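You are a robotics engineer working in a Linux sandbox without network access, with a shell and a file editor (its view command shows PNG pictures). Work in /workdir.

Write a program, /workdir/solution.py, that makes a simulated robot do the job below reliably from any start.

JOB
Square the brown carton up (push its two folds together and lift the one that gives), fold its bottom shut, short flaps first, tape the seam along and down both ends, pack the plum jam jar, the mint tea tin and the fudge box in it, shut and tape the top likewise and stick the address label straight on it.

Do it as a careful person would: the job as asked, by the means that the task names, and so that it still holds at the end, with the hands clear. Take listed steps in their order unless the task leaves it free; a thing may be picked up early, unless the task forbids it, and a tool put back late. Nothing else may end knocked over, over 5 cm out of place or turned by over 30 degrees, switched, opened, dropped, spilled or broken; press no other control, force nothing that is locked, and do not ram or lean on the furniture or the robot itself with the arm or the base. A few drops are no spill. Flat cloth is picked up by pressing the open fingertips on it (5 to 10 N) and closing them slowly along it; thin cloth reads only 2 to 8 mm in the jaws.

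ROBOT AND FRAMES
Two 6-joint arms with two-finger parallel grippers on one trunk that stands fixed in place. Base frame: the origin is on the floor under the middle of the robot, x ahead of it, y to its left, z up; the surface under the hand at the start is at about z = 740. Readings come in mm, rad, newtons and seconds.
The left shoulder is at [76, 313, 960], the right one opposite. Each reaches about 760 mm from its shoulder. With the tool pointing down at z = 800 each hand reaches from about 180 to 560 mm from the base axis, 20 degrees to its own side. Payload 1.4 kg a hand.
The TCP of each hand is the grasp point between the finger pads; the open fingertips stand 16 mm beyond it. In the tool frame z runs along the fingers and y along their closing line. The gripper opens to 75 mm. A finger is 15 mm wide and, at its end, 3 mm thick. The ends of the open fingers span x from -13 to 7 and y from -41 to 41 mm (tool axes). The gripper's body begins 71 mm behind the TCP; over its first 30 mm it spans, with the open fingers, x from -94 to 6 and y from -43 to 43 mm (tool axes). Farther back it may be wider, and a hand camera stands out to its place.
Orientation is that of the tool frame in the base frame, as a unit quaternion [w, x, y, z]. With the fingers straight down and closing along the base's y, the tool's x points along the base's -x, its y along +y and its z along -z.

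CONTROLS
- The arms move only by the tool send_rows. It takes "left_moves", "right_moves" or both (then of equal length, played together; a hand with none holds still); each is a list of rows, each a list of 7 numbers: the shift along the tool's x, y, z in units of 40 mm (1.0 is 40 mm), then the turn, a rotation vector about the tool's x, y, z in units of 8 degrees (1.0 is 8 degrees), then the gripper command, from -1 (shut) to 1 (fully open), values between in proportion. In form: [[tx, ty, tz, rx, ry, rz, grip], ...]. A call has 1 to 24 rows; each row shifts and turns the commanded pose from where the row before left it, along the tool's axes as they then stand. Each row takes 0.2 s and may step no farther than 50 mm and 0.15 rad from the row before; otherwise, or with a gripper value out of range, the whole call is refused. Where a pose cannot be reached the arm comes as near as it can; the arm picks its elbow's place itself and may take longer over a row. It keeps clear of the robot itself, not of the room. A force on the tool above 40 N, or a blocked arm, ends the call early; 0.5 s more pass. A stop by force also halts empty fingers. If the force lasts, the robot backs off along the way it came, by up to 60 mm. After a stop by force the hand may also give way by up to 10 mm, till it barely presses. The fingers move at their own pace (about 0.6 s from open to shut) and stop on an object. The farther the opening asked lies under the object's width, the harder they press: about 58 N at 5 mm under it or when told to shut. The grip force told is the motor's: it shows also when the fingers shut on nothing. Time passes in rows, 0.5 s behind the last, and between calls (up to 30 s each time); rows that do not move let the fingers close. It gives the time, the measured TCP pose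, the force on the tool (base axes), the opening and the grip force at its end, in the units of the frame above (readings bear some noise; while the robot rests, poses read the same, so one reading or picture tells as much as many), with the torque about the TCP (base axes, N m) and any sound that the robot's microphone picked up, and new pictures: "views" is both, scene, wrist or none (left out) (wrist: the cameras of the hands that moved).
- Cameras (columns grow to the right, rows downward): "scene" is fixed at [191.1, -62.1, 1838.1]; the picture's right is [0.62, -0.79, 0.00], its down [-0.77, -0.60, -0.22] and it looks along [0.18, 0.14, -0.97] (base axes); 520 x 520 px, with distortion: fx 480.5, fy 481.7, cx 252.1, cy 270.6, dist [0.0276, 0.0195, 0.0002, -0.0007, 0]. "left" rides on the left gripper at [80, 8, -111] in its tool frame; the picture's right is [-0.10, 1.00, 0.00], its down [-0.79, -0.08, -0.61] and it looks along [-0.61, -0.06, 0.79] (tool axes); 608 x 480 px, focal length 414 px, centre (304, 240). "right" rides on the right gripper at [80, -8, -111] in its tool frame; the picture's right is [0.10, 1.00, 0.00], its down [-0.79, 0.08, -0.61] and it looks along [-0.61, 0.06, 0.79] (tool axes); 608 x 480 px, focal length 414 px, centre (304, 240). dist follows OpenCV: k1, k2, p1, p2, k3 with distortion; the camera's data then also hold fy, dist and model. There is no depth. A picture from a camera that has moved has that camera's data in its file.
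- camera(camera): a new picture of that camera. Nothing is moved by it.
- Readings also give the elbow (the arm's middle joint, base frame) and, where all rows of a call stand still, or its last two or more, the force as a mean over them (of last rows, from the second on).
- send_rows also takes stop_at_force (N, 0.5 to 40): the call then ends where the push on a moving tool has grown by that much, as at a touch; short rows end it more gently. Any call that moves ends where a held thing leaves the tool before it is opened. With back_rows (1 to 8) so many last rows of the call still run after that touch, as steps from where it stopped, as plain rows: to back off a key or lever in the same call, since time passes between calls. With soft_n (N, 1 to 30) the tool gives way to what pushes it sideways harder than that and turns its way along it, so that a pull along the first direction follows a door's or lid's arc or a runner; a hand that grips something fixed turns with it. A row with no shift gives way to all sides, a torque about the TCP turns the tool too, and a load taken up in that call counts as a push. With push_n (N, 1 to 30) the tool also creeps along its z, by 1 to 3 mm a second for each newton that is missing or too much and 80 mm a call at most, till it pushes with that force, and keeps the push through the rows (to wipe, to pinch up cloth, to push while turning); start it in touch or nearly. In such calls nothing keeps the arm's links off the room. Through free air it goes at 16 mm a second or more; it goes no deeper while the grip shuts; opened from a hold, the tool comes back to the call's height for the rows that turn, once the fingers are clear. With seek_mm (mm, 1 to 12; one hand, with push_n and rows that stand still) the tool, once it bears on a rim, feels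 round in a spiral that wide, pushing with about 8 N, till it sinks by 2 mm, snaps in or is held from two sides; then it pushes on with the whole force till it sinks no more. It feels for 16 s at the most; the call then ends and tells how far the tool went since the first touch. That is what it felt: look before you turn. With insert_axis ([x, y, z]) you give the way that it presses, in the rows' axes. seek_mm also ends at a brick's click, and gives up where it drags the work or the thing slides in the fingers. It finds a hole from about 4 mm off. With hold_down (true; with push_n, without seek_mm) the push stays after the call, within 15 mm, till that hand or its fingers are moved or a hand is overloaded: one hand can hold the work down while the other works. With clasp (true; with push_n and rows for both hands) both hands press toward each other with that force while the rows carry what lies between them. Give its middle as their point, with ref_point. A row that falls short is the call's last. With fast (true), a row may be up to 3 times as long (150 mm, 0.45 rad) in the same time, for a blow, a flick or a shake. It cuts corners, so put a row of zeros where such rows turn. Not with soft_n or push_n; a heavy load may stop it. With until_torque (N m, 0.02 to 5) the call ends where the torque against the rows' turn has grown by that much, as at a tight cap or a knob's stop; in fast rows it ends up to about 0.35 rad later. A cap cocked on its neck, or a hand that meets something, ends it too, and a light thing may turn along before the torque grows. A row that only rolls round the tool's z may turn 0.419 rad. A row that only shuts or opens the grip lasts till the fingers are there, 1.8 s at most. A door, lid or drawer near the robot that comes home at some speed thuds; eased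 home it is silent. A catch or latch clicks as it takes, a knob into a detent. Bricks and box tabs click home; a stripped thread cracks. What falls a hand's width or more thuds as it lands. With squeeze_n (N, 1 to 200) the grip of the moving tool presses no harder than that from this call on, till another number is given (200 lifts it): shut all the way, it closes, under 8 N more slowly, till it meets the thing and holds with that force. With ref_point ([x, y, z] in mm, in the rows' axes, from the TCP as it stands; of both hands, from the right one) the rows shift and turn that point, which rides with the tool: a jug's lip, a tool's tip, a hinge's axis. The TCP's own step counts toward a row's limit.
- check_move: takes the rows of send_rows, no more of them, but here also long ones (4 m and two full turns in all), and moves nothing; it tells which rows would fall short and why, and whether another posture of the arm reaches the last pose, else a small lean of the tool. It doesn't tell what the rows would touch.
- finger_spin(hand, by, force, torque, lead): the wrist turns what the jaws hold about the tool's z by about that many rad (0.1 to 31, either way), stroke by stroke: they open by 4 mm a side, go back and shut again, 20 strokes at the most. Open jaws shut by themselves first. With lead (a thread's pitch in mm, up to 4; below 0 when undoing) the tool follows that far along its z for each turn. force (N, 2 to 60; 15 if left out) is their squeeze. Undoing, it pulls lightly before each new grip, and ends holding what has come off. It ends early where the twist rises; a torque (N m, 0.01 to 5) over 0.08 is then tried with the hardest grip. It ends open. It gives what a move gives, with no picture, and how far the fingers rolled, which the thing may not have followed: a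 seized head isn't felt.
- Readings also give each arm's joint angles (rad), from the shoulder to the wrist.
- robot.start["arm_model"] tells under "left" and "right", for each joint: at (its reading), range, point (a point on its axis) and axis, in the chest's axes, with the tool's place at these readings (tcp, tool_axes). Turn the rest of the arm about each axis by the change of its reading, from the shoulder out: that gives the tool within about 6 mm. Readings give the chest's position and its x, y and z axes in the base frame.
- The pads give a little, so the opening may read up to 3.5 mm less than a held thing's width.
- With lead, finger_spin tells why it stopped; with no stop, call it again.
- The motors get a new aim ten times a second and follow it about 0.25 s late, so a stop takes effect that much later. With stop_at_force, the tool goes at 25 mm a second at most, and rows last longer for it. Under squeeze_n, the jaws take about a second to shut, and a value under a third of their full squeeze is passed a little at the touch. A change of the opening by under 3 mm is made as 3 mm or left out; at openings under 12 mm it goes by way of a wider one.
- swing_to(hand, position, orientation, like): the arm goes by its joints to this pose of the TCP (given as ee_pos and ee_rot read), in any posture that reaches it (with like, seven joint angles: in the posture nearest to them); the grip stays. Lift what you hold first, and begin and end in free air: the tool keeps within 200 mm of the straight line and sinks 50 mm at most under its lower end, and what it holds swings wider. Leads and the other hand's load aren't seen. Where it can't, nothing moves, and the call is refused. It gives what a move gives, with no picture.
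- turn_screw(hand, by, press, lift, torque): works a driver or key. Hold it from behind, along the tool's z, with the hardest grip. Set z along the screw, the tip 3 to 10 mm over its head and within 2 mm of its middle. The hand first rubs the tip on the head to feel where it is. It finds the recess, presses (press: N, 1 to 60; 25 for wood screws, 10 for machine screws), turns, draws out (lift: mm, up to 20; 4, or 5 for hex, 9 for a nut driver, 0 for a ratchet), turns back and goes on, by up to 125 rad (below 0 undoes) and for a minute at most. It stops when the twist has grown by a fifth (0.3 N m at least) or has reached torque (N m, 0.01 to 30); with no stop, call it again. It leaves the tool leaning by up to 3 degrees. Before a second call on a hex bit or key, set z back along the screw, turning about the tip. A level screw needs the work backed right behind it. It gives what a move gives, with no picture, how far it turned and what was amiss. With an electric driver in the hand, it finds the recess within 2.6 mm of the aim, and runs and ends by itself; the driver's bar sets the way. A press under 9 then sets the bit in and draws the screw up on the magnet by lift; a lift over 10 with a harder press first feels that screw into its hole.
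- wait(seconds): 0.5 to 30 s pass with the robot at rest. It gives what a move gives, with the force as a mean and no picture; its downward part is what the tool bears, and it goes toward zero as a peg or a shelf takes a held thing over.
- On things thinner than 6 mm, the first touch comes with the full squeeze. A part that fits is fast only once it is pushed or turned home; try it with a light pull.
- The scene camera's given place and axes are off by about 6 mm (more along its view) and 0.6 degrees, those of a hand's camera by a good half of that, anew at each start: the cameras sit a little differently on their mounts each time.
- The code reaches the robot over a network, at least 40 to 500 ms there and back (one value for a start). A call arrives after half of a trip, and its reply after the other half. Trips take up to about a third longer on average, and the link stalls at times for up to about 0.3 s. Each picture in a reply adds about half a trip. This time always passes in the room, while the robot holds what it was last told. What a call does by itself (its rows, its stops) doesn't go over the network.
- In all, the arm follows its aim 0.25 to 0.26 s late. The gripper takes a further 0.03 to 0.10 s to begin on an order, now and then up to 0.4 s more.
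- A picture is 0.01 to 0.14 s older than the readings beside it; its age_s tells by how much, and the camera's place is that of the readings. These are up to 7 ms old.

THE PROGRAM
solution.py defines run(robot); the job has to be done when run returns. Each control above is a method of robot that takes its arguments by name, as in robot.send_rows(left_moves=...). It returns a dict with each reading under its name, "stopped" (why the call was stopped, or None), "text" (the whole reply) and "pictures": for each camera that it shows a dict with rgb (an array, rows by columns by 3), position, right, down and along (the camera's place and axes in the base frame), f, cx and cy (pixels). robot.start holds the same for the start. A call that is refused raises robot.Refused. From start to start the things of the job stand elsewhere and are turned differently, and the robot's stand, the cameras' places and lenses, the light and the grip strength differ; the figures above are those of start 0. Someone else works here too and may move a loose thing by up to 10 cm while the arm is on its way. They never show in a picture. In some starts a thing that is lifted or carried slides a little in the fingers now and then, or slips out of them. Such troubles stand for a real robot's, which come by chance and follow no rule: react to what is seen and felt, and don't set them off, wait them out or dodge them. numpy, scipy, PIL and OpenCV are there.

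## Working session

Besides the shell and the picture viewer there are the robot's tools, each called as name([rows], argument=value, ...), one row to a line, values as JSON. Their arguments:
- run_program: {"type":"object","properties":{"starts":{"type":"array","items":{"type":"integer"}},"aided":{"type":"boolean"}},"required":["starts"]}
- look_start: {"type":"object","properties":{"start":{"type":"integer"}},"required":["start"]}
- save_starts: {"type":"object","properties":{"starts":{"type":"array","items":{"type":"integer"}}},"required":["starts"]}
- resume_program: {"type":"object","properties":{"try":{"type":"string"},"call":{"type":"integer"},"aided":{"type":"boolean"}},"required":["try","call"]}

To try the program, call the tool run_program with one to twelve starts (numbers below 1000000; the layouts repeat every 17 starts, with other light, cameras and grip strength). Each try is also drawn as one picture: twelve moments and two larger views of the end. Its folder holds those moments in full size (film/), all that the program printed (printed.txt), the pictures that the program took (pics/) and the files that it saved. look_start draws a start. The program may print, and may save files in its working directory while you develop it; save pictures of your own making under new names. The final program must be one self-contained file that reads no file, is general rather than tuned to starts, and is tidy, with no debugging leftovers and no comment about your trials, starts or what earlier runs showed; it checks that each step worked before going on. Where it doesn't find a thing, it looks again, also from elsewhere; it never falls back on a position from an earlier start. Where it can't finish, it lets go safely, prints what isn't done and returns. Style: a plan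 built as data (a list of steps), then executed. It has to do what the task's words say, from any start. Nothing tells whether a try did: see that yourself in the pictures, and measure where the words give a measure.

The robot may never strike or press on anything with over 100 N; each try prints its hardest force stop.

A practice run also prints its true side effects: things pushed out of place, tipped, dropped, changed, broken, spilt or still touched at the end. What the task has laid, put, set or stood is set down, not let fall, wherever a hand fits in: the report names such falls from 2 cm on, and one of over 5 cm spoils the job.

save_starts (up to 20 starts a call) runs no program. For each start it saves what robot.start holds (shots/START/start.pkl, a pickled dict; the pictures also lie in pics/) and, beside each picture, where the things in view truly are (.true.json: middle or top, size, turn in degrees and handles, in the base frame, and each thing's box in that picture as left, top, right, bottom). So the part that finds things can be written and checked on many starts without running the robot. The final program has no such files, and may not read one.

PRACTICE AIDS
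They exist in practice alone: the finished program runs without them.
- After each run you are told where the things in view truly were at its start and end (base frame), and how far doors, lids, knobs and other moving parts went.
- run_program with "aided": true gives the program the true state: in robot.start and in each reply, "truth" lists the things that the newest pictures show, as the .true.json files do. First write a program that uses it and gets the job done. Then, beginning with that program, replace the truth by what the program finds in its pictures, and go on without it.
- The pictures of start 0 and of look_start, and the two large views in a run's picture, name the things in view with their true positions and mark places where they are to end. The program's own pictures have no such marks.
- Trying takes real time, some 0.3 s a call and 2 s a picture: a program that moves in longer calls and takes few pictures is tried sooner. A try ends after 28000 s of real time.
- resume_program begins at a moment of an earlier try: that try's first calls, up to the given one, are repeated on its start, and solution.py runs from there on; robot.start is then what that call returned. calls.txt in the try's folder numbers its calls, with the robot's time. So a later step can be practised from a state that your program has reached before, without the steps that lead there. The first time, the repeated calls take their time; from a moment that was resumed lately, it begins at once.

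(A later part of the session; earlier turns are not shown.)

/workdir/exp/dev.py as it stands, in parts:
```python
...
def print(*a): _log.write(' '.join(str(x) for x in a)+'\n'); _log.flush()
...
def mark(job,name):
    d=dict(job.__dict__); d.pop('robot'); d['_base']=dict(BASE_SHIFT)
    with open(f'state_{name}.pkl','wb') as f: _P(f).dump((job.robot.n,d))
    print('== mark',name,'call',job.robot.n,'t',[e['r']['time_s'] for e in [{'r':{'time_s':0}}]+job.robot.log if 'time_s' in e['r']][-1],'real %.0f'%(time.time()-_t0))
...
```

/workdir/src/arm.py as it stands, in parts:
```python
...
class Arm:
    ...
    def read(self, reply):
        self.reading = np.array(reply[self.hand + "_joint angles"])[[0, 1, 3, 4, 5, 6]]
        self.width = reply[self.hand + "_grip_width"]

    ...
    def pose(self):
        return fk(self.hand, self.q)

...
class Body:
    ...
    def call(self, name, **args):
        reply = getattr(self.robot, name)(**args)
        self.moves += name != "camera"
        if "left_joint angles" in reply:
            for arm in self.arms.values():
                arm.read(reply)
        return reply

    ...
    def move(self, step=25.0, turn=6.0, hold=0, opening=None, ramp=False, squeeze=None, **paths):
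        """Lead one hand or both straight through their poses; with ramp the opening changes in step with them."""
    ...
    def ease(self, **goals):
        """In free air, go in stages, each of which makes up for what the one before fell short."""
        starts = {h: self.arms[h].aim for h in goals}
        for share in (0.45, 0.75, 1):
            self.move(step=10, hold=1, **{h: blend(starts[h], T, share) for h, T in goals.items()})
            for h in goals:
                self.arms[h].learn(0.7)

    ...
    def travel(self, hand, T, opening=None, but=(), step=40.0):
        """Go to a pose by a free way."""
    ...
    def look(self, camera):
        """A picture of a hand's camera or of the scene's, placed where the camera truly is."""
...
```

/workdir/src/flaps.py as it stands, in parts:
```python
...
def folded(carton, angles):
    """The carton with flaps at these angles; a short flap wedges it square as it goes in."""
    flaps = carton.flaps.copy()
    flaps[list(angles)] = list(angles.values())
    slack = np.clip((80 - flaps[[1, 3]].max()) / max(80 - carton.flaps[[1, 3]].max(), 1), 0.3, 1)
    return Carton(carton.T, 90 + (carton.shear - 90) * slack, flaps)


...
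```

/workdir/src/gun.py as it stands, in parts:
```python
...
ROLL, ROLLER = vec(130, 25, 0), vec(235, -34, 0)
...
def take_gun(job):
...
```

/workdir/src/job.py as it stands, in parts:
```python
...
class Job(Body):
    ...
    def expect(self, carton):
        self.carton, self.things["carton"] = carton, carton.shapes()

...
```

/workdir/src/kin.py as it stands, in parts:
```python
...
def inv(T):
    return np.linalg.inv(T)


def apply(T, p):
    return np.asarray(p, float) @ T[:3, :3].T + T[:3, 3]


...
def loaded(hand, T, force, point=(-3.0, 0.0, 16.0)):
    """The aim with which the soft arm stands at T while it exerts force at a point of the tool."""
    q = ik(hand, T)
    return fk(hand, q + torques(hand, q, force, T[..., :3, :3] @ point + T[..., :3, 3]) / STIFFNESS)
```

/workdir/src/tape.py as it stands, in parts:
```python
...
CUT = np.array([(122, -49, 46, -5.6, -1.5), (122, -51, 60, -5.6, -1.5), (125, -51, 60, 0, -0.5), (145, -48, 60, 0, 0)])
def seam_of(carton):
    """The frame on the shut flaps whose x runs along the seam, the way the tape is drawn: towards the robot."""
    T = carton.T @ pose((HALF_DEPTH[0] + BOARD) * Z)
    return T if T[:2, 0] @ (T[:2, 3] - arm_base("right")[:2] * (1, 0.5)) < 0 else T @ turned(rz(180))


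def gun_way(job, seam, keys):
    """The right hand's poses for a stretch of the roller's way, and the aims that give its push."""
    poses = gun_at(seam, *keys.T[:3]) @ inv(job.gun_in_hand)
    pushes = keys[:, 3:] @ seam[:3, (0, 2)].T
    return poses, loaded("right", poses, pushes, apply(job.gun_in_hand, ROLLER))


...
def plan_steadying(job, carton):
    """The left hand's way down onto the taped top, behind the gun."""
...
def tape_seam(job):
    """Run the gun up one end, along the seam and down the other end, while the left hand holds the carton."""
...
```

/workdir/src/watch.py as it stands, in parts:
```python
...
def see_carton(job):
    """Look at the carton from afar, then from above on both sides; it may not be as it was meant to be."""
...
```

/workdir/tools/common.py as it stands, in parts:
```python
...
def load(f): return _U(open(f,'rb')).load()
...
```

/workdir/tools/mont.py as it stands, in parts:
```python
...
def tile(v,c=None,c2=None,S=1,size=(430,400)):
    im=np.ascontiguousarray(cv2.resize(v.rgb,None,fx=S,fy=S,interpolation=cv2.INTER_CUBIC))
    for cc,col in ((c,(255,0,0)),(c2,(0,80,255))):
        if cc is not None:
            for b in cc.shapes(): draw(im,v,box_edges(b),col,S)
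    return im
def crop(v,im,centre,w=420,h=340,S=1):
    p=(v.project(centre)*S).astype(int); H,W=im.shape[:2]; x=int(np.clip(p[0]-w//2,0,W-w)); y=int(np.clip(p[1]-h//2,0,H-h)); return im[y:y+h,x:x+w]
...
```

```bash
cd /workdir && cat src/pack.py; cat tools/s tools/b tools/sub.py tools/common.py tools/mont.py tools/short.py; wc -c src/*.py
```

```text
# ---------------------------------------------------------------- packing

FUDGE, JAR, TIN = "fudge box", "plum jam jar", "mint tea tin"
FLOOR = TABLE + 8
# Ways down into the carton: the height over the floor, how far ahead of the spot, and how far tipped back.
# The hand barely fits, and its camera has to pass the near flap's edge with room to spare.
LENGTHWISE_IN = np.array([(205, 24, 15), (130, 24, 15), (95, 21, 13), (62, 10, 6), (35, 2, 0), (0, 0, 0)])
INTO_CORNER = np.array([(205, -12, 0), (150, -12, 0), (100, -8, 0), (55, 0, 0), (25, 0, 0), (0, 0, 0)])


class Goods:
    """A thing to pack; its frame is in the middle of its foot. Its spot leaves the near flap room to swing in."""

    def __init__(self, name, size, squeeze, weight, spot, way, grips):
        self.name, self.size, self.squeeze, self.weight = name, vec(*size), squeeze, weight
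        self.spot, self.way, self.round = vec(*spot), way, size[0] == size[1]
        self.grasps = [pose((along, 0, size[2] - depth), down(0, lean)) @ pose(-TOE) for lean, along, depth in grips]
        self.opening, self.grasp, self.packed = size[1] + 19, None, False

    def in_place(self, carton):
        return carton.T @ pose((*self.spot, FLOOR - carton.T[2, 3]))

    def shape(self, T):
        return (Cylinder if self.round else Box)(T @ pose(self.size[2] / 2 * Z), self.size)

    def balls(self):
        x, y, height = self.size / 2 - 8
        rim = circle(y, 0, 8) if self.round else grid(np.linspace(-x, x, 4), (-y, y), (0,)).T
        return np.c_[np.vstack([rim, rim + (2 * height + 8) * Z]), np.full(2 * len(rim), 8)]


def goods_to_pack():
    slanting = [(lean, 0, 24) for lean in range(45, 61, 5)]
    return [Goods(FUDGE, (100, 45, 40), 22, 1.6, (3, 0), LENGTHWISE_IN, ((15, 20, 28), (20, 28, 28), (24, 34, 28))),
            Goods(JAR, (54, 54, 68), 35, 2.4, (81, 44), INTO_CORNER, slanting),
            Goods(TIN, (51, 51, 70), 22, 1.2, (82, -40), INTO_CORNER, slanting)]


def picking(grasps):
    """Hand poses before a grasp, at it and with the thing lifted."""
    return np.stack([shifted(grasps @ pose(-25 * Z), 35 * Z), grasps, shifted(grasps, 40 * Z)], -3)


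def plan_pick(job, hand, goods, F, grasp):
    heading, = grid(range(0, 360, 10) if goods.round else (0, 180))
    paths = picking(F @ turned(rz(heading)) @ grasp)
    return job.best(hand, paths, goods.opening, want=20, but=("arm", goods.name), touching=("table", "tray"))


def plan_put_in(job, hand, goods, carton, grasp):
    """The hand's way down into the carton, leaning away from the wall that the spot is next to."""
    heights, ahead, tipped = goods.way.T
    aside = np.sign(goods.spot[1])
    yaw, tilt = grid(range(0, 17, 4), range(4, 15, 2)) * abs(aside)
    spots = np.c_[goods.spot[0] + ahead, goods.spot[1] * np.interp(heights, (55, 150), (1, 0.85)), heights + FLOOR - carton.T[2, 3]]
    spots = spots + np.outer(sin(tilt), goods.size[1] / 2 * Z)[:, None]
    paths = carton.T @ pose(spots, (rz(aside * yaw) @ rx(aside * tilt))[:, None] @ ry(-tipped)) @ grasp
    inside = [Box(b.T, 2 * b.half - (0, 4, 0)) for b in carton.shapes()] + [g.shape(g.in_place(carton)) for g in job.goods.values() if g.packed]
    return job.best(hand, paths, goods.size[1] + 7, tilt / 20 + yaw / 80, want=9, but=("arm", "carton", goods.name),
                    avoid=[inside] * len(heights), load=NOTHING)


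def plan_packing(job, goods, F):
    """A hand and a grasp with which the goods can be picked up from F and go into the carton."""
    def plan(hand, grasp):
        plan_pick(job, hand, goods, F, grasp)
        plan_put_in(job, hand, goods, job.carton, grasp)
        return hand, grasp

    return job.best_of(plan, itertools.product(HANDS, goods.grasps))


def plan_moving(job, hand, goods, F, goal):
    """The way to move the goods over the table with whatever grasp the hand can make; they roll into line as it shuts."""
    if clearance(placed(goal, goods.balls()), job.shapes(("table", goods.name))) < 12:
        raise Failed(f"no room for the {goods.name}")
    job.need_table(*apply(goal, rectangle(*goods.size[:2])))
    headings, rolls, spots = (range(0, 360, 30), (0,), (0,)) if goods.round else ((0, 180), range(-16, 17, 4), (-20, 0, 20))
    lean, heading, flip, roll, along = grid(range(-50, 61, 10), headings, headings, rolls, spots)
    at = turned(rz(heading)) @ pose(np.outer(along, X) + (goods.size[2] - 22) * Z)
    hold = turned(down(0, lean)) @ pose(-TOE)
    paths = np.hstack([picking(F @ at @ turned(rx(roll)) @ hold), picking(goal @ turned(rz(flip)) @ at @ hold)[:, ::-1]])
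    return job.best(hand, paths, goods.opening, abs(lean) / 100 + abs(roll) / 16 + abs(along) / 60, want=20,
                    but=("arm", goods.name), touching=("table", "tray"))


def pick_up(job, hand, goods, plan):
    arm = job.arms[hand]
    job.park(OTHER[hand])
    path = approach(job, hand, goods.name, goods.opening, plan)
    job.ease(**{hand: path[1]})
    job.grasp(hand, goods.size[1] - 6, goods.size[1] + 9, goods.name, path[0], goods.squeeze)
    F = job.frame(goods.name)
    heading = bearing(path[1, :3, 1]) - 90 - bearing(F[:, 0])
    F = F @ turned(rz(heading if goods.round else 180 * round(heading / 180)))
    goods.grasp = inv(F) @ path[1]
    arm.load, arm.weight = placed(inv(goods.grasp), goods.balls()), (goods.weight, apply(inv(goods.grasp), goods.size[2] / 2 * Z))
    job.move(step=12, hold=1, **{hand: path[2]})
    return path


def plan_setting_ready(job, goods):
    """A hand, and a place on the table to which it can move the goods and from which they can be packed."""
    def plan(hand, place):
        plan_moving(job, hand, goods, job.frame(goods.name), flat(*place, TABLE))
        plan_packing(job, goods, flat(*place, TABLE))
        return hand, place

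    options = []
    for hand in HANDS:
        spots = grid(range(300, 561, 25), -SIDE[hand] * np.arange(100, 451, 25), (0,) if goods.round else range(-60, 61, 20)).T
        frames = flat(*spots.T, TABLE)
        free = clearance(placed(frames, goods.balls()), job.shapes(("table", goods.name)), 100.0)
        ease = np.minimum(margin(ik(hand, frames @ goods.grasps[0])), 0.4) + free / 150
        if can(plan_moving, job, hand, goods, job.frame(goods.name), frames[ease.argmax()]):
            options += [(hand, spot) for spot in spots[np.argsort(-ease)][:60]]
    return job.best_of(plan, options, 4)


def set_ready(job, goods):
    """Set the goods down where they can be taken as the carton needs it."""
    hand, place = plan_setting_ready(job, goods)
    path = pick_up(job, hand, goods, lambda: plan_moving(job, hand, goods, job.frame(goods.name), flat(*place, TABLE)))
    job.travel(hand, path[3])
    job.ease(**{hand: shifted(path[4], 8 * Z)})
    job.move(step=6, hold=1, **{hand: shifted(path[4], -3 * Z)})
    job.put(goods.name, place)
    job.release(hand, goods.opening, path[5])


def put_in(job, hand, goods):
    arm = job.arms[hand]
    job.travel(hand, plan_put_in(job, hand, goods, job.carton, goods.grasp)[0])
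    see_goods_in_hand(job, hand, goods)
    path = plan_put_in(job, hand, goods, job.carton, goods.grasp)
    job.ease(**{hand: path[1]})
    for k, (T, slack) in enumerate(zip([*path[2:-1], shifted(path[-1], -5 * Z)], (10, 10, 10, 20))):
        job.move(step=8, hold=1, **{hand: T})
        if arm.pose[2, 3] - T[2, 3] > slack:
            job.move(step=12, **{hand: path[k + 1::-1]})
            raise Failed(f"the {goods.name} met something on its way into the carton")
    goods.packed = True
    job.release(hand, goods.size[1] + 7, *path[-2::-1])


def take_goods(job, goods):
    find(job, goods.name)
    if not can(plan_packing, job, goods, job.frame(goods.name)):
        for other in job.goods.values():
            if other is not goods and not other.packed and not can(plan_setting_ready, job, goods):
                set_ready(job, other)
        set_ready(job, goods)
        find(job, goods.name)
    hand, grasp = plan_packing(job, goods, job.frame(goods.name))
    pick_up(job, hand, goods, lambda: plan_pick(job, hand, goods, job.frame(goods.name), grasp))


def pack(job, name):
    if not job.holder(name):
        take_goods(job, job.goods[name])
    put_in(job, job.holder(name), job.goods[name])
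#!/bin/bash
# short summary of a run: tools/s 86 [filter]
cd /workdir; for d in runs/$(printf %03d ${1%%_*})_*${2:-}; do echo "## $d"; grep -v "^== mark" $d/out.txt | cut -c1-${W:-150} | tail -n ${N:-200}; grep "^== mark" $d/out.txt | tail -1; done
#!/bin/bash
cd /workdir; cat $(cat src/ORDER) exp/dev.py exp/aid.py $1 > solution.py; python3 - <<'P'
g={'__name__':'sol'}; import os; s=open('solution.py').read(); os.makedirs('/tmp/dry',exist_ok=True); os.chdir('/tmp/dry'); exec(compile(s,'solution.py','exec'),g)
for r in g['RESUME'] or (): print('resume',os.path.basename(g['_rundir'](r[0])),'call',g['load_state'](*r)[0],g['call_time'](*r))
P
python3 tools/undef.py solution.py
def sub(f,*pairs):
    f='/workdir/'+f; s=open(f).read()
    for a,b in zip(pairs[::2],pairs[1::2]):
        assert a in s,(f,a); s=s.replace(a,b)
    open(f,'w').write(s)
import sys,pickle,json,glob,os,time
_src=''.join(open('/workdir/'+f).read() for f in open('/workdir/src/ORDER').read().split())
exec(_src)
np.set_printoptions(precision=1,suppress=True,linewidth=170)
def meas(r,h):
    w=r[h+'_ee_rot']
    return pose(r[h+'_ee_pos'],Rotation.from_quat([*w[1:],w[0]]).as_matrix())
def joints(r,h): return np.array(r[h+'_joint angles'])[[0,1,3,4,5,6]]
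def rundir(run):
    run=str(run); n,_,s=run.partition('_')
    return glob.glob(f'/workdir/runs/{int(n):03d}_'+(f'start{s}' if s else '*'))[0]
def loadlog(run): return pickle.load(open(rundir(run)+'/log.pkl','rb'))
def _cls(n): return globals()[n]
class _U(pickle.Unpickler):
    def persistent_load(s,p): return _cls
def load_state(run,name):
    d=_U(open(rundir(run)+f'/state_{name}.pkl','rb')).load()[1]
    BASE_SHIFT.update(d.get('_base',{h:np.zeros(3) for h in HANDS})); return d
def load(f): return _U(open(f,'rb')).load()
TRUTH=pickle.load(open('/workdir/tools/truth.pkl','rb'))
def offline(run,name):
    job=Job.__new__(Job); job.__dict__.update(load_state(run,name)); job.worth=0; return job
def pic_view(job,path):
    from PIL import Image
    j=json.load(open(path[:-4]+'.json')); j['rgb']=np.array(Image.open(path).convert('RGB')); v=View(j); h=path[:-4].split('_')[-1]; v.tint=job.tints[h]
    if h=='scene': return v
    r=pickle.load(open('/workdir/shots/0/start.pkl','rb')); a=job.arms[h]; v.hand=h; v.held=inv(meas(r,h))@View(r['pictures'][h]).T
    v.reading=ik(h,shifted(v.T@inv(v.held),BASE_SHIFT[h])); v.T=fk(h,v.reading+a.offset)@v.held@a.mount; v.mask_jaws(OPEN)
    return v
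def draw(im,v,segs,col=(255,0,0),S=1):
    for a,b in np.reshape(segs,(-1,2,3)):
        P=np.linspace(a,b,6); ok=apply(inv(v.T),P)[:,2]>20
        if ok.sum()>1: cv2.polylines(im,[(((v.project(P[ok])+.5)*S-.5)*16).astype(np.int32)],False,col,1,cv2.LINE_AA,4)
    return im
def box_edges(b):
    c=apply(b.T,grid((-1,1),(-1,1),(-1,1)).T*b.half)
    return np.array([(c[i],c[j]) for i in range(8) for j in range(i) if bin(i^j).count('1')==1])
def true_base(t):
    """place (x,y,yaw) of the flat carton's lower wall"""
    W={'brown carton':(0,0),'brown carton back wall':(0,-150),'brown carton left wall':(0,35),'brown carton right wall':(0,-185)}
    yaw=t['brown carton inside']['yaw']+90; n=[k for k in W if k in t][0]
    return vec(*(np.array(t[n]['centre'][:2])-rz(yaw)[:2,:2]@W[n]),yaw)
def survey85(s):
    d=load_state(f'85_{s}','survey')
    for v in d['views']+[d['scene']]:
        if v.hand and not hasattr(v,'held'): v.held=inv(fk(v.hand,v.reading))@v.told
        v.mask=np.ones(v.rgb.shape[:2],np.uint8)
        if v.hand: v.mask_jaws(v.opening); v.mask_balls(v.covers[0].balls)
        else: v.mask_points(apply(CHEST.T,LATTICE*CHEST.half)); v.mask_balls(np.vstack(d['parked']))
    for h in ('left','right',None):
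        W=[v for v in d['views']+[d['scene']] if v.hand==h]; t=table_tint(W)
        for v in W: v.tint=t
    return d
def true_places(t):
    P={n:vec(*t[n]['centre'][:2],t[n]['yaw']) for n in ('fudge box','plum jam jar','mint tea tin')}
    P['tray']=vec(*t['gift tray']['centre'][:2],t['gift tray']['yaw']); P['carton']=true_base(t)
    e=t['address label']; P['feeder']=vec(*apply(flat(*e['centre'][:2],e['yaw']+90),-57*X)[:2],e['yaw']+90)
    e=t['blue tape gun']; P['gun']=vec(*e['handles'][0][:2],e['yaw'])
    return P
def job85(s):
    f=f'/tmp/job85_{s}.pkl'; d=survey85(s); job=Job.__new__(Job); job.__dict__.update(d); job.worth=0; job.places={}; job.taping_places={}; job.goods={g.name:g for g in goods_to_pack()}; job.gun_in_hand=inv(TAPING_GRASP)
    if not os.path.exists(f):
        V=d['views']; pickle.dump(dict(table=KINDS['table'].refine(V,KINDS['table'].search(V+[d['scene']],(550,-150),400)[0])[0],leaflet=leaflet_place(d['points'],V)),open(f,'wb'))
    P=pickle.load(open(f,'rb')); P.update(true_places(d['t0'])); job.put('tray',P['tray'])
    for n,p in P.items(): job.put(n,p)
    del job.things['unexplored']; job.expect(lying(P['carton'],2)); return job
def why(job,f,*a):
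    job.worth=0
    try: f(job,*a); return '%4.1f'%job.worth
    except Failed as e:
        import traceback; tb=[t.name for t in traceback.extract_tb(e.__traceback__)]; return ' '+[t for t in tb if t.startswith(('plan_','need_'))][-1][5:8]
exec(open('/workdir/tools/common.py').read())
def tile(v,c=None,c2=None,S=1,size=(430,400)):
    im=np.ascontiguousarray(cv2.resize(v.rgb,None,fx=S,fy=S,interpolation=cv2.INTER_CUBIC))
    for cc,col in ((c,(255,0,0)),(c2,(0,80,255))):
        if cc is not None:
            for b in cc.shapes(): draw(im,v,box_edges(b),col,S)
    return im
def crop(v,im,centre,w=420,h=340,S=1):
    p=(v.project(centre)*S).astype(int); H,W=im.shape[:2]; x=int(np.clip(p[0]-w//2,0,W-w)); y=int(np.clip(p[1]-h//2,0,H-h)); return im[y:y+h,x:x+w]
if __name__=='__main__':
    rows=[]
    for f in sys.argv[1:]:
        d=load(f); c=d['true']
        rows.append(np.hstack([crop(v,tile(v,S=S),c.T[:3,3],S=S) for v,S in zip(d['views'],(2,1,1))]))
    cv2.imwrite('/tmp/o.png',np.vstack(rows)[...,::-1])
exec(open('/workdir/tools/common.py').read())
for d in sorted(glob.glob(f'/workdir/runs/{int(sys.argv[1]):03d}*')):
    tr={l.split()[0]:l.strip() for l in open(d+'/trace.txt')}; k=0
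    for e in pickle.load(open(d+'/log.pkl','rb')):
        m=re.search(r'(\w+) hand out of reach[^\n]*?\((row [^\n]*)',e['r'].get('text',''))
        if m and k<2:
            k+=1; h=m[1]; r=e['r']; B=body(h,joints(r,h),r[h+'_grip_width']); g=CHEST.distances(B.T); o=Balls(body(OTHER[h],joints(r,OTHER[h]),0)).distances(B.T)
            print(d[-3:],tr[str(e['n'])][:70],m[2][:75],'| chest %.0f@%d arm %.0f@%d'%(g.min(),g.argmin()-len(g),o.min(),o.argmin()-len(g)),B[g.argmin()].round())
 16822 src/arm.py
  8907 src/body.py
  6272 src/calib.py
  2654 src/cam.py
  2178 src/carton.py
  7031 src/find.py
  4122 src/fit.py
  9974 src/flaps.py
  4542 src/gun.py
  8854 src/job.py
  6538 src/kin.py
  3099 src/label.py
  8230 src/pack.py
  3717 src/see.py
  8447 src/square.py
  1844 src/survey.py
  5003 src/tape.py
  6750 src/turn.py
  8956 src/watch.py
123940 total
```

```bash
cd /workdir && cat src/fit.py && sed -n 1,60p src/find.py && cat > /tmp/a.py <<'E'
exec(open('/workdir/tools/mont.py').read().split("if __name__")[0])
rows=[]
for f in sorted(glob.glob('/workdir/runs/091*/data/*_carton.pkl')):
    d=load(f)
    if d['step'].startswith('tape the') and len(rows)<3:
        c=d['true']; print(f[-40:],c.flaps)
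        rows.append(np.hstack([crop(v,tile(v,S=S),c.T[:3,3],360,260,S=S) for v,S in zip(d['views'][:2],(2,1))]))
cv2.imwrite('/tmp/o.png',np.vstack(rows)[...,::-1])
E
python3 /tmp/a.py
```

```text
# ---------------------------------------------------------------- fitting outlines to pictures

def edge_map(view):
    """For each pixel, the strength and (doubled) direction of the edge there."""
    lab = cv2.cvtColor(view.rgb.astype(np.float32) / 255, cv2.COLOR_RGB2LAB)
    lab = cv2.GaussianBlur(lab, (0, 0), 0.9)
    gx, gy = (cv2.Sobel(lab, -1, *d) / 8 for d in ((1, 0), (0, 1)))
    power = np.sum(gx * gx + gy * gy, -1)
    floor = (0.4 + 2 * np.median(np.sqrt(power))) ** 2
    turn = np.dstack([np.sum(gx * gx - gy * gy, -1), 2 * np.sum(gx * gy, -1)])
    edges = turn / (power + floor + 0.45 * np.sqrt(power * floor) + 1e-6)[..., None]
    ridge = np.sqrt(power / cv2.dilate(power + 1e-6, np.ones((5, 5))))
    return edges * (ridge * view.mask)[..., None]


def edge_strength(view, points, tangents, blur):
    """How strongly edges run along the tangents at the points (rows by columns)."""
    if view.edges is None:
        view.edges = edge_map(view)
    px = view.project(points).astype(np.float32)
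    d = view.project(points[:len(tangents)] + tangents) - px[:len(tangents)]
    normal = np.stack([d[..., 1] ** 2 - d[..., 0] ** 2, -2 * d[..., 0] * d[..., 1]], -1) / (np.sum(d * d, -1)[..., None] + 1e-9)
    blur = blur or np.clip(0.3 * np.median(px.std(0)), 0.6, 6.0)
    return np.sum(normal * cv2.remap(cv2.GaussianBlur(view.edges, (0, 0), blur), px[..., 0], px[..., 1], cv2.INTER_LINEAR), -1)


def loop(points):
    """The segments of a closed line."""
    points = np.asarray(points, float)
    return np.stack([points, np.roll(points, -1, -2)], -2)


def rectangle(a, b, z=0.0):
    return np.array([(-a / 2, -b / 2, z), (a / 2, -b / 2, z), (a / 2, b / 2, z), (-a / 2, b / 2, z)])


def circle(radius, z=0.0, n=20):
    a = np.arange(n) * 360 / n
    return np.c_[radius * cos(a), radius * sin(a), np.full(n, z)]


def along_segments(segments, step):
    """Points along many sets of like segments, and the direction at each."""
    count = (norm(segments[0, :, 1] - segments[0, :, 0]) / step).astype(int) + 1
    share = np.concatenate([(np.arange(n) + 0.5) / n for n in count])[:, None]
    starts, ways = (np.repeat(a, count, 1) for a in (segments[:, :, 0], segments[:, :, 1] - segments[:, :, 0]))
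    return starts + share * ways, unit(ways)


def carried(T, points):
    """Points of a frame, for one pose or many."""
    points = np.asarray(points, float)
    moved = points.reshape(-1, 3) @ np.swapaxes(T[..., :3, :3], -1, -2) + T[..., None, :3, 3]
    return moved.reshape(T.shape[:-2] + points.shape)


def in_sight(view, points, covers):
    px = view.project(points).round().astype(int)
    h, w = view.rgb.shape[:2]
    seen = (apply(inv(view.T), points)[:, 2] > 40) & (px.min(1) > 2) & (px[:, 0] < w - 3) & (px[:, 1] < h - 3)
    seen[seen] = view.mask[px[seen, 1], px[seen, 0]] > 0
    for shape in covers:
        seen &= ~shape.hides(points, view.T[:3, 3])
    return seen


def fit_outline(views, outline, guess, spread, covers=lambda x: (), rounds=14, tries=250):
    """The parameters for which outline's segments lie best on the pictures' edges, and how well (0 to 1)."""
    rng, mean, cov = np.random.default_rng(1), np.array(guess, float), np.diag(np.square(spread))
    for n in range(rounds + 1):
        x = rng.multivariate_normal(mean, cov, tries * (4 if n == 0 else 1)) if n < rounds else mean[None]
        x[0] = mean
        points, tangents = along_segments(outline(x), 7)
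        score, total, hiding = np.zeros(len(x)), 0, covers(mean)
        for view in views:
            seen = in_sight(view, points[0], hiding)
            if seen.sum() > 2:
                score += edge_strength(view, points[:, seen], tangents[:1, seen], None).sum(1)
                total += seen.sum()
        if total < 10:
            return mean, 0.0
        score = score / total - 0.002 * np.sum(((x - guess) / spread) ** 2, 1) * (n < rounds)
        if n < rounds:
            best = x[np.argsort(-score)[:tries // 10]]
            cov = 0.75 * (best - best.mean(0)).T @ (best - best.mean(0)) / len(best) + 0.25 * cov
            mean = best.mean(0)
    return mean, score[0]

# ---------------------------------------------------------------- finding things on the table

# Colours are told against the table's: log(red / green), log(blue / green), log(green).
GREEN, BROWN, PINK, ORANGE = (0, 0, 0), (0.41, -0.15, -0.1), (0.42, 0.02, -0.3), (0.52, -0.4, -0.15)
YELLOW, GOLD, MINT, BLUE = (0.35, -0.56, 0.05), (0.41, -0.6, -0.15), (-0.19, -0.06, -0.43), (-0.17, 0.49, -0.4)
WHITE, SLATE = (0.18, 0.15, 0.35), (0.15, 0.18, -0.75)
COLOUR_SPREAD = np.float32([0.08, 0.1, 0.33])
CELL = 4.0


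def tints(rgb):
    light = np.log(cv2.GaussianBlur(rgb, (3, 3), 0).astype(np.float32) + 4)
    return np.dstack([light[..., 0] - light[..., 1], light[..., 2] - light[..., 1], light[..., 1]])


def table_tint(views):
    """The commonest green of one camera's pictures."""
    pixels = np.vstack([tints(v.rgb)[::4, ::4].reshape(-1, 3) for v in views])
    pixels = pixels[(pixels[:, 0] + 0.4 * pixels[:, 1] < -0.12) & (pixels[:, 1] < -0.04) & (pixels[:, 2] > 3.9)]
    if len(pixels) < 200:
        raise Failed("the table is not in sight")
    tint = np.median(pixels, 0)
    for _ in range(6):
        tint = np.median(pixels[norm((pixels - tint) / COLOUR_SPREAD) < 1.2], 0)
    return tint


def likeness(view, colour):
    off = (tints(view.rgb) - view.tint - np.float32(colour)) / COLOUR_SPREAD
    return np.exp(-0.5 * np.sum(off * off, -1))


def colour_share(views, colour, points):
    """How well the colour fits at a grid of points, trusting steep looks most."""
    total, weights = 0, 0.03
    for view in views:
        rays = unit(points - view.T[:3, 3])
        weight = view.sample(points, view.mask.astype(np.float32)) * rays[..., 2] ** 2 * (rays @ view.T[:3, 2] > 0.5)
        total, weights = total + weight * view.sample(points, likeness(view, colour)), weights + weight
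    return np.float32(total / weights)


class Kind:
    """How a thing looks in its frame: level patches of colour with their weights, its edges, and its bulk."""

    def __init__(self, yaws, patches, edges, solids=(), shape=Box):
        self.yaws, self.patches, self.edges = yaws, patches, np.vstack(edges)
        self.solids, self.shape = solids, shape

    def shapes(self, F):
        return [self.shape(F @ T, size) for T, size in self.solids]

    def search(self, views, centre, reach):
        """The place within reach of the centre where the colours fit best, and how well."""
        size = int(max(norm(polygon[:, :2]).max() for _, polygon, _ in self.patches) / CELL) + 2
        axis = CELL * np.arange(-size - int(reach / CELL), size + int(reach / CELL) + 1)
        ground = np.stack(np.broadcast_arrays(centre[0] + axis[:, None], centre[1] + axis, TABLE), -1)
        layers = {(colour, polygon[0, 2]) for colour, polygon, _ in self.patches}
        shares = {(colour, z): colour_share(views, colour, ground + z * Z) for colour, z in layers}
r/runs/091_start105/data/0274_carton.pkl [90.3 90.  90.3 90.   6.1  0.  -9.2 -0. ]
r/runs/091_start106/data/0288_carton.pkl [90.3 90.  90.3 90.   0.   0.   0.3 -0. ]
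r/runs/091_start107/data/0265_carton.pkl [90.3 90.  90.3 90.   0.7  0.   0.  -0. ]
```

View /tmp/o.png

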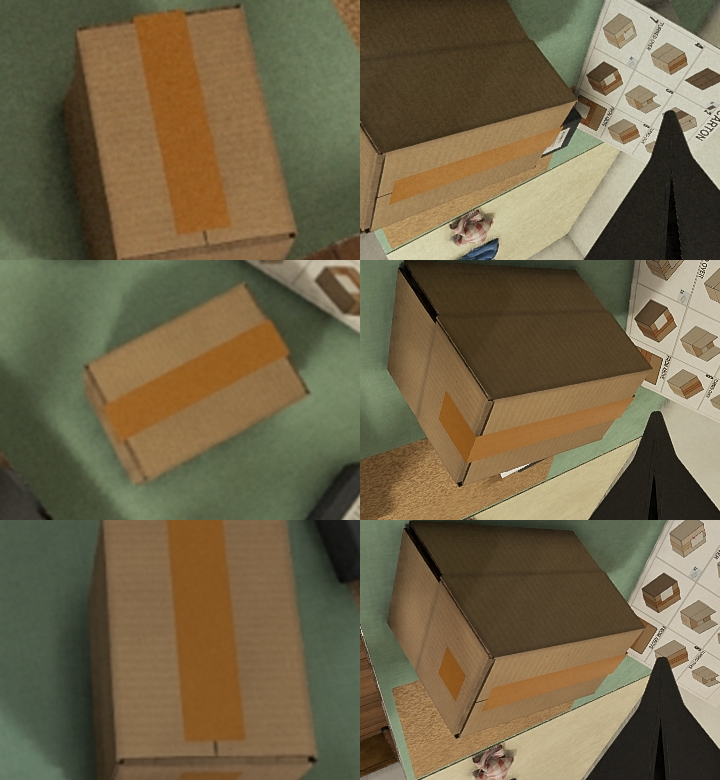

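```bash
cd /workdir && for s in 106 107; do grep -A14 "^-- 13" runs/091_start$s/out.txt | cut -c1-170; done; grep -E "roll:|brace" runs/091_start107/trace.txt | head -14;  grep -E "roll:|brace" runs/091_start106/trace.txt | head -14; ls runs/091_start107 | head -30 | tr '\n' ' '
```

```text
-- 13 tape the bottom
     225 locate gun True [ 257.3 -460.8   -1.2] err [0.3 0.2 0.8]
     227 see_near gun True [ 260.4 -461.5   -1.5] err [ 3.4 -0.5  0.5]
     240 see_near gun True [ 258.1 -485.4   28.3] err [ 1.1 -2.4  0.3]
     gun off handle [ 4.5 -3.5  4.6] centre [ 4.6 -1.4  4.2] roller [4.8 1.5 3.8]
  NOTE 266 heard: rip, rip
  NOTE 269 heard: rip, rip
  NOTE 270 heard: rip
  NOTE 273 heard: rip, rip, rip
  NOTE 274 heard: rip, rip
  NOTE 278 heard: rip
  NOTE 280 heard: rip, rip
  NOTE 281 heard: snap
     288 at [412 31 866] x[ 98 -20 -0] z[ 0 -0 100] sh90 fl[90 90 90 90 0 0 0 0]
== mark 14 call 288 t 749.9 real 1028
-- 13 tape the bottom
     200 locate gun True [ 397.9 -428.2    1.2] err [ 1.9 -1.2  1.2]
     202 see_near gun True [ 401.  -428.4    1.2] err [ 5.  -1.4  1.2]
     215 see_near gun True [ 399.7 -516.1   50.3] err [ 2.7 -2.1 -0.7]
     217 see_near gun True [ 398.4 -517.7   51.9] err [ 1.4 -3.7  0.9]
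     gun off handle [6.6 0.4 4.6] centre [6.4 1.1 5.8] roller [6.1 2.  7.5]
  NOTE 243 heard: rip, rip
  NOTE 246 heard: rip, rip
  NOTE 247 heard: rip
  NOTE 250 heard: rip, rip, rip
  NOTE 251 heard: rip, rip
  NOTE 255 heard: rip
  NOTE 257 heard: snap, rip, rip
  NOTE 258 heard: snap
     265 at [424 1 866] x[ 97 -23 -0] z[ 0 -0 100] sh90 fl[90 90 90 90 0 0 0 0]
242 brace:1755 t510 l [342.9 18.1 922. ] F[ 2.5 -0.8 -13.2] w30
243 roll:1752 t515 r [ 543.2 -3.7 1102.2] F[-6. -0.8 -0.9] w22
244 roll:1752 t517 r [ 552.3 -5.5 1112.6] F[0.4 0.9 0.2] w22
245 brace:1755 t519 l [340.7 19. 920.6] F[ -0.1 -0.1 -13.2] w30
246 roll:1752 t524 r [ 491.9 9.6 1126.6] F[-0.2 0.9 -6. ] w22
247 roll:1752 t525 r [ 478.6 12. 1127.4] F[-0.3 0.8 -5.8] w22
250 roll:1752 t537 r [ 330.9 45. 1110.5] F[-2.2 -0.1 -5.9] w22
251 roll:1752 t540 r [ 243.8 64. 1086.3] F[-1.2 2.8 -6.6] w22
254 brace:1755 t549 l [477.3 -6.6 918.3] F[ -1.8 0.2 -12.6] w0
255 roll:1752 t554 r [ 164.4 83.6 1037.8] F[-0.2 0.9 -0.4] w22
256 roll:1752 t556 r [ 168.9 84.8 1038.7] F[ 3.3 5.1 -1.4] w22
257 roll:1752 t558 r [ 172.5 84.9 1013.5] F[ 7.3 1.5 -2.2] w22
258 roll:1752 t564 r [ 229.4 70.3 1062.4] F[ 1.3 3. -1.1] w22
259 roll:1752 t565 r [ 226. 70.2 1062.6] F[ 1.2 3.2 -1. ] w22
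265 brace:1755 t676 l [327.6 48.2 922.2] F[ 2.7 -0.7 -13.6] w30
266 roll:1752 t682 r [ 532.3 25.4 1100.1] F[-5.6 -0.2 -1.9] w22
267 roll:1752 t684 r [ 541. 23.9 1108.1] F[ 0.4 1.4 -0.8] w22
268 brace:1755 t686 l [325.2 48.9 921.3] F[ 0.2 -0.1 -14.2] w30
269 roll:1752 t692 r [ 477.2 38.5 1124.4] F[ 0.1 1.2 -7.2] w22
270 roll:1752 t694 r [ 466.1 39.8 1125.3] F[ 0.4 2.1 -7.6] w22
273 roll:1752 t706 r [ 317.8 70.3 1107.1] F[-2. -0.3 -6.4] w22
274 roll:1752 t710 r [ 229.6 88.5 1083.5] F[-3.5 -2.2 -5.5] w22
277 brace:1755 t719 l [483.4 22.7 918. ] F[ -1.8 0. -12.6] w0
278 roll:1752 t725 r [ 148.3 107.2 1036.7] F[-0.9 -0.6 -0.9] w22
279 roll:1752 t726 r [ 159.2 105. 1037.4] F[-0.7 -0.6 -0.9] w22
280 roll:1752 t730 r [ 161.7 102.6 1008.1] F[ 5.2 -0.7 -1.8] w22
281 roll:1752 t735 r [ 213.4 93.6 1059.6] F[ 0.3 1.7 -1.2] w22
282 roll:1752 t737 r [ 208.9 94.8 1059.6] F[ 0.1 1.2 -1.1] w22
calls.txt data film film.png log.pkl out.txt pics printed.txt solution.py state_1.pkl state_10.pkl state_11.pkl state_12.pkl state_14.pkl state_15.pkl state_16.pkl state_17.pkl state_2.pkl state_4.pkl state_5.pkl state_6.pkl state_7.pkl state_8.pkl state_9.pkl trace.txt 
```

```bash
cd /workdir && python3 - <<'E'
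import pickle
L=pickle.load(open('runs/091_start107/log.pkl','rb'))
e=[e for e in L if e['n']==257][0]; print({k:v for k,v in e['r'].items() if k in('heard','sound','sounds')},list(e['r']))
import collections,glob
C=collections.Counter()
for f in glob.glob('runs/091*/out.txt'):
    for l in open(f):
        if 'heard' in l: C.update(x.strip() for x in l.split('heard:')[1].split(','))
print(C)
E
cat > exp/t4.py <<'E'

RESUME=[('91_107','12')]
def main(job):
    job.moves=0; job.seen=job.carton; job.seen_at=0; job._what='t'
    take_gun(job); tape_seam(job)
    job.expect(folded(job.carton,{0:90,2:90})); see_carton(job)
    seam=seam_of(job.carton); steady=plan_steadying(job,job.carton)
    job.travel('right',gun_way(job,seam,np.array([(70,45,42,0,0)]))[0][0]); job.ease(right=gun_way(job,seam,np.array([(70,25,42,0,0)]))[0][0])
    job.travel('left',steady[0],0); job.move(step=8,left=steady[1]); job.move(step=6,left=loaded('left',steady[1],1.5*seam[:3,0]-13*Z))
    def roll(*keys):
        n=job.robot.n; job.move(step=7,turn=4,hold=1,right=gun_way(job,seam,np.array(keys,float))[1])
        p=apply(inv(seam)@job.arms['right'].pose@job.gun_in_hand,ROLLER)
        return '%s%s'%(p[[0,2]].round().astype(int),''.join(w[0] for e in job.robot.log if e['n']>n for w in re.findall('rip|snap',''.join(re.findall('heard.*',e['r'].get('text',''))))))
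    global print; P=print
    for a,b,out,up,wait in [(100,17,134,16,0),(106,12,134,16,0),(92,17,134,16,0),(100,25,134,16,0),(84,12,134,16,0),(108,30,134,16,0),(106,12,142,16,0),(106,12,134,24,0),(106,12,134,16,10),(110,8,131,15,0),(84,30,134,16,0)]:
        print=lambda *a: None
        o=[roll((60,20,42,0,0),(60,12,42,.5,-1),(61,12,42,.8,-6)),roll((a-14,12,34,.8,-5),(a,12,34,.6,-3.5)),roll((a+1,14,34,.5,0)),roll((out,up,34,.5,0))]
        if wait: job.call('wait',seconds=wait)
        o+=[roll((out,-b,34,0,-.7)),roll((122,-b,34,0,-.7),(122,-b-1,34,-5.6,-1.2)),roll((122,-46,34,-5.6,-1.8)),roll(*CUT),roll((145,25,42,0,0))]
        print=P; print(a,b,out,up,wait,*o)
    job.look('scene')
E
tools/b exp/t4.py
```

```text
{'heard': 'snap, rip, rip'} ['stopped', 'text', 'time_s', 'left_ee_pos', 'left_ee_rot', 'left_contact_force', 'left_moment', 'left_grip_width', 'left_grip_force', 'left_joint angles', 'left_elbow', 'right_ee_pos', 'right_ee_rot', 'right_contact_force', 'right_moment', 'right_grip_width', 'right_grip_force', 'right_joint angles', 'right_elbow', "right joints allow a turn about the tool's z of", 'chest position', 'chest axes', 'heard', 'truth']
Counter({'rip': 50, 'snap': 6})
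resume 091_start107 call 195 437.1
```

resume_program(try="091_start107", call=195, aided=true)

```text
start 107: the program ran to its end; ended at 904 s after 199 calls; force stops 0; side effects: pk carton front bottom is still touched; pk gun is still touched; picture: runs/093_start107/film.png
truly, at the start (base frame, mm): brown carton middle [455.0, 100.0, 742.0], turned -90.0 degrees; plum jam jar middle [629.0, 470.0, 778.0], turned -42.0 degrees; brown carton inside top [410.0, 100.0, 818.0], turned -90.0 degrees; mint tea tin middle [707.0, 399.0, 779.0], turned -42.0 degrees; fudge box middle [613.0, 370.0, 764.0], turned -40.0 degrees; address label middle [524.0, -255.0, 815.0], turned -90.0 degrees; brown carton back bottom flap middle [366.0, -50.0, 751.0], turned to 0.0 degrees (shut 90.0, open 0.0); brown carton left bottom flap middle [370.0, 135.0, 748.0], turned to 0.0 degrees (shut 90.0, open 0.0); brown carton front bottom flap middle [366.0, 100.0, 742.0], turned to 0.0 degrees (shut 90.0, open 0.0); brown carton back wall middle [455.0, -50.0, 751.0], turned to 178.0 degrees (shut 90.0, open 0.0); brown carton left wall middle [455.0, 135.0, 748.0], turned to 2.0 degrees (shut 90.0, open 0.0); brown carton back top flap middle [544.0, -50.0, 751.0], turned to 0.0 degrees (shut 90.0, open 0.0); brown carton left top flap middle [540.0, 135.0, 748.0], turned to 0.0 degrees (shut 90.0, open 0.0); brown carton front top flap middle [544.0, 100.0, 742.0], turned to 0.0 degrees (shut 90.0, open 0.0); label feeder middle [550.0, -255.0, 777.0], turned -90.0 degrees; gift tray middle [643.0, 403.0, 746.0], turned -42.0 degrees
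truly, at the end (base frame, mm): brown carton middle [454.0, 76.0, 866.0], turned 165.0 degrees; plum jam jar middle [629.0, 470.0, 778.0], turned -42.0 degrees; brown carton inside top [434.0, 1.0, 911.0], turned 165.0 degrees; mint tea tin middle [707.0, 399.0, 779.0], turned -42.0 degrees; fudge box middle [613.0, 370.0, 764.0], turned -40.0 degrees; address label middle [524.0, -255.0, 815.0], turned -90.0 degrees; brown carton front bottom flap middle [444.0, 39.0, 917.0], turned to 90.3 degrees (shut 90.0, open 0.0); brown carton back bottom flap middle [425.0, -36.0, 917.0], turned to 89.9 degrees (shut 90.0, open 0.0); blue tape gun middle [223.0, 39.0, 1060.0], turned -26.0 degrees; brown carton back wall middle [415.0, -73.0, 866.0], turned to 89.9 degrees (shut 90.0, open 0.0); brown carton right bottom flap middle [363.0, 20.0, 913.0], turned to 90.1 degrees (shut 90.0, open 0.0); brown carton right wall middle [326.0, 30.0, 866.0], turned to 90.1 degrees (shut 90.0, open 0.0); brown carton front top flap middle [454.0, 75.0, 778.0], turned to 0.2 degrees (shut 90.0, open 0.0); brown carton right top flap middle [326.0, 30.0, 782.0], turned to -0.0 degrees (shut 90.0, open 0.0); label feeder middle [550.0, -255.0, 777.0], turned -90.0 degrees; carton leaflet middle [830.0, -95.0, 873.0], turned -90.0 degrees
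truly, parts that move: brown carton back bottom flap turns from 90 (shut) to 0 (open) degrees: 0 at the start, -3.8 to 90.3 on the way, 89.9 at the end; brown carton left bottom flap turns from 90 (shut) to 0 (open) degrees: 0 at the start, 0 to 105 on the way, 90 at the end; brown carton front bottom flap turns from 90 (shut) to 0 (open) degrees: 0 at the start, 0 to 90.3 on the way, 90.3 at the end; brown carton back wall turns from 90 (shut) to 0 (open) degrees: 178 at the start, 45 to 178 on the way, 89.9 at the end; brown carton left wall turns from 90 (shut) to 0 (open) degrees: 2 at the start, 2 to 135 on the way, 90.1 at the end; brown carton back top flap turns from 90 (shut) to 0 (open) degrees: 0 at the start, -1.4 to 7.5 on the way, 0.9 at the end; brown carton left top flap turns from 90 (shut) to 0 (open) degrees: 0 at the start, 0 to 0 on the way, 0 at the end; brown carton front top flap turns from 90 (shut) to 0 (open) degrees: 0 at the start, -3.5 to 3.6 on the way, 0.2 at the end
```

```bash
cd /workdir && cat runs/093_start107/out.txt | cut -c1-200
```

```text
     200 locate gun True [ 398.3 -428.3    1.2] err [ 2.3 -1.3  1.2]
     202 see_near gun True [ 401.9 -428.3    1.1] err [ 5.9 -1.3  1.1]
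     215 see_near gun True [ 399.2 -517.4   51.5] err [ 1.2 -3.4  0.5]
     217 see_near gun True [ 399.6 -516.8   51.7] err [ 1.6 -2.8  0.7]
     gun off handle [7.  1.3 5.3] centre [7.8 1.4 5.6] roller [8.8 1.5 5.9]
  NOTE 243 heard: rip, rip
  NOTE 246 heard: rip, rip
  NOTE 247 heard: rip
  NOTE 250 heard: rip, rip, rip, rip
  NOTE 251 heard: rip
  NOTE 255 heard: rip
  NOTE 257 heard: rip, rip
  NOTE 258 heard: snap
     265 at [425 1 866] x[ 97 -23 -0] z[ 0 -0 100] sh90 fl[90 90 90 90 0 0 0 0]
100 17 134 16 0 [64 12]r [97 14]r [99 17] [133  12] [133 -25] [129 -24] [129 -51] [144 -45]s [141  20]
106 12 134 16 0 [62 16]r [105  17]r [106  19] [135  13] [132 -19] [126 -19]sr [126 -52]r [144 -48]s [141  22]
92 17 134 16 0 [62 16]r [90 17]r [91 19] [135   9] [132 -25] [125 -26]sr [126 -53]r [143 -48]s [142  21]
100 25 134 16 0 [61 16]r [96 17]r [98 18] [133  12] [131 -33] [125 -33]sr [125 -52] [143 -46]s [142  21]
84 12 134 16 0 [62 16]r [83 17] [84 18] [133  13] [132 -20] [125 -20]sr [125 -53]r [145 -48]s [143  20]
108 30 134 16 0 [62 16]r [104  16]r [104  19] [134  11] [132 -41] [127 -41]sr [126 -54] [145 -46]s [142  20]
106 12 142 16 0 [61 18]r [101  18]r [105  19] [141   9] [141 -21] [127 -20]r [127 -52]r [143 -49]s [142  21]
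106 12 134 24 0 [60 19]r [100  20]rr [104  21] [135  18] [133 -21] [127 -21]r [127 -54]r [143 -49]s [143  18]
106 12 134 16 10 [59 19]r [99 19]rr [102  21] [134  11] [133 -22] [127 -23]r [127 -55]r [145 -50]s [143  17]
110 8 131 15 0 [60 19]r [104  19]rr [106  21] [132  11] [130   0]r [125   1] [122   0] [144 -49]rs [143  21]
84 30 134 16 0 [61 19] [83 19] [81 21] [135   9] [134 -42] [123 -40] [123 -54] [145 -51] [143  18]
```

```bash
cd /workdir && cat > exp/t4.py <<'E'

RESUME=[('91_107','12')]
def main(job):
    job.moves=0; job.seen=job.carton; job.seen_at=0; job._what='t'
    take_gun(job); tape_seam(job)
    job.expect(folded(job.carton,{0:90,2:90})); see_carton(job); mark(job,'taped')
    seam=seam_of(job.carton)
    job.travel('right',gun_way(job,seam,np.array([(-40,45,42,0,0)]))[0][0]); job.ease(right=gun_way(job,seam,np.array([(-40,25,42,0,0)]))[0][0])
    def roll(*keys,y=0):
        n=job.robot.n; job.move(step=7,turn=4,hold=1,right=gun_way(job,seam@pose(y*Y),np.array(keys,float))[1])
        p=apply(inv(seam)@job.arms['right'].pose@job.gun_in_hand,ROLLER)
        return '%s%s'%(p[[0,2]].round().astype(int),''.join(w[0] for e in job.robot.log if e['n']>n for w in re.findall('rip|snap',e['r'].get('heard',''))))
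    global print; P=print
    for g,up in [(14,22),(20,22),(24,22),(28,22),(32,22),(38,22),(46,22),(60,22),(14,35),(14,50)]:
        print=lambda *a: None
        o=[roll((-40,20,42,0,0),(-40,12,42,.5,-1),(-39,12,42,.8,-6)),roll((-10,12,42,.8,-6)),roll((-10,up,42,.5,0)),roll((g-10,up,42,.5,0))]
        o+=[roll((g-10,12,42,.5,-1),(g-10,12,42,.5,-6)),roll((g+15,12,42,.8,-6)),roll((g+15,40,42,0,0)),roll((g+15,70,42,0,0)),roll((g+15,110,42,0,0)),roll((-40,30,42,0,0))]
        print=P; print(g,up,*o)
    job.look('scene')
E
tools/b exp/t4.py
```

```text
resume 091_start107 call 195 437.1
```

resume_program(try="091_start107", call=195, aided=true)

```text
start 107: the program ran to its end; ended at 858 s after 175 calls; force stops 0; side effects: pk gun is still touched; picture: runs/094_start107/film.png
truly, at the start (base frame, mm): brown carton middle [455.0, 100.0, 742.0], turned -90.0 degrees; plum jam jar middle [629.0, 470.0, 778.0], turned -42.0 degrees; brown carton inside top [410.0, 100.0, 818.0], turned -90.0 degrees; mint tea tin middle [707.0, 399.0, 779.0], turned -42.0 degrees; fudge box middle [613.0, 370.0, 764.0], turned -40.0 degrees; address label middle [524.0, -255.0, 815.0], turned -90.0 degrees; brown carton back bottom flap middle [366.0, -50.0, 751.0], turned to 0.0 degrees (shut 90.0, open 0.0); brown carton left bottom flap middle [370.0, 135.0, 748.0], turned to 0.0 degrees (shut 90.0, open 0.0); brown carton front bottom flap middle [366.0, 100.0, 742.0], turned to 0.0 degrees (shut 90.0, open 0.0); brown carton back wall middle [455.0, -50.0, 751.0], turned to 178.0 degrees (shut 90.0, open 0.0); brown carton left wall middle [455.0, 135.0, 748.0], turned to 2.0 degrees (shut 90.0, open 0.0); brown carton back top flap middle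 [544.0, -50.0, 751.0], turned to 0.0 degrees (shut 90.0, open 0.0); brown carton left top flap middle [540.0, 135.0, 748.0], turned to 0.0 degrees (shut 90.0, open 0.0); brown carton front top flap middle [544.0, 100.0, 742.0], turned to 0.0 degrees (shut 90.0, open 0.0); label feeder middle [550.0, -255.0, 777.0], turned -90.0 degrees; gift tray middle [643.0, 403.0, 746.0], turned -42.0 degrees
truly, at the end (base frame, mm): brown carton middle [442.0, 75.0, 866.0], turned 167.0 degrees; plum jam jar middle [629.0, 470.0, 778.0], turned -42.0 degrees; brown carton inside top [425.0, 0.0, 911.0], turned 167.0 degrees; mint tea tin middle [707.0, 399.0, 779.0], turned -42.0 degrees; fudge box middle [613.0, 370.0, 764.0], turned -40.0 degrees; address label middle [524.0, -255.0, 815.0], turned -90.0 degrees; blue tape gun middle [395.0, 2.0, 1072.0], turned -9.0 degrees; brown carton right bottom flap middle [353.0, 17.0, 913.0], turned to 90.0 degrees (shut 90.0, open 0.0); brown carton front bottom flap middle [434.0, 38.0, 917.0], turned to 90.0 degrees (shut 90.0, open 0.0); brown carton back bottom flap middle [416.0, -37.0, 917.0], turned to 90.3 degrees (shut 90.0, open 0.0); brown carton right wall middle [316.0, 25.0, 866.0], turned to 89.8 degrees (shut 90.0, open 0.0); brown carton left bottom flap middle [497.0, -16.0, 913.0], turned to 90.0 degrees (shut 90.0, open 0.0); brown carton back wall middle [408.0, -75.0, 866.0], turned to 90.2 degrees (shut 90.0, open 0.0); brown carton right top flap middle [316.0, 25.0, 782.0], turned to -0.0 degrees (shut 90.0, open 0.0); brown carton front top flap middle [442.0, 75.0, 778.0], turned to 0.2 degrees (shut 90.0, open 0.0)
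truly, parts that move: brown carton back bottom flap turns from 90 (shut) to 0 (open) degrees: 0 at the start, 0 to 90.3 on the way, 90.3 at the end; brown carton left bottom flap turns from 90 (shut) to 0 (open) degrees: 0 at the start, 0 to 90 on the way, 90 at the end; brown carton front bottom flap turns from 90 (shut) to 0 (open) degrees: 0 at the start, 0 to 90.3 on the way, 90 at the end; brown carton back wall turns from 90 (shut) to 0 (open) degrees: 178 at the start, 90 to 178 on the way, 90.2 at the end; brown carton left wall turns from 90 (shut) to 0 (open) degrees: 2 at the start, 2 to 90 on the way, 89.8 at the end; brown carton back top flap turns from 90 (shut) to 0 (open) degrees: 0 at the start, 0 to 1.6 on the way, 0.5 at the end; brown carton left top flap turns from 90 (shut) to 0 (open) degrees: 0 at the start, 0 to 0 on the way, 0 at the end; brown carton front top flap turns from 90 (shut) to 0 (open) degrees: 0 at the start, -1.4 to 0.2 on the way, 0.2 at the end
```

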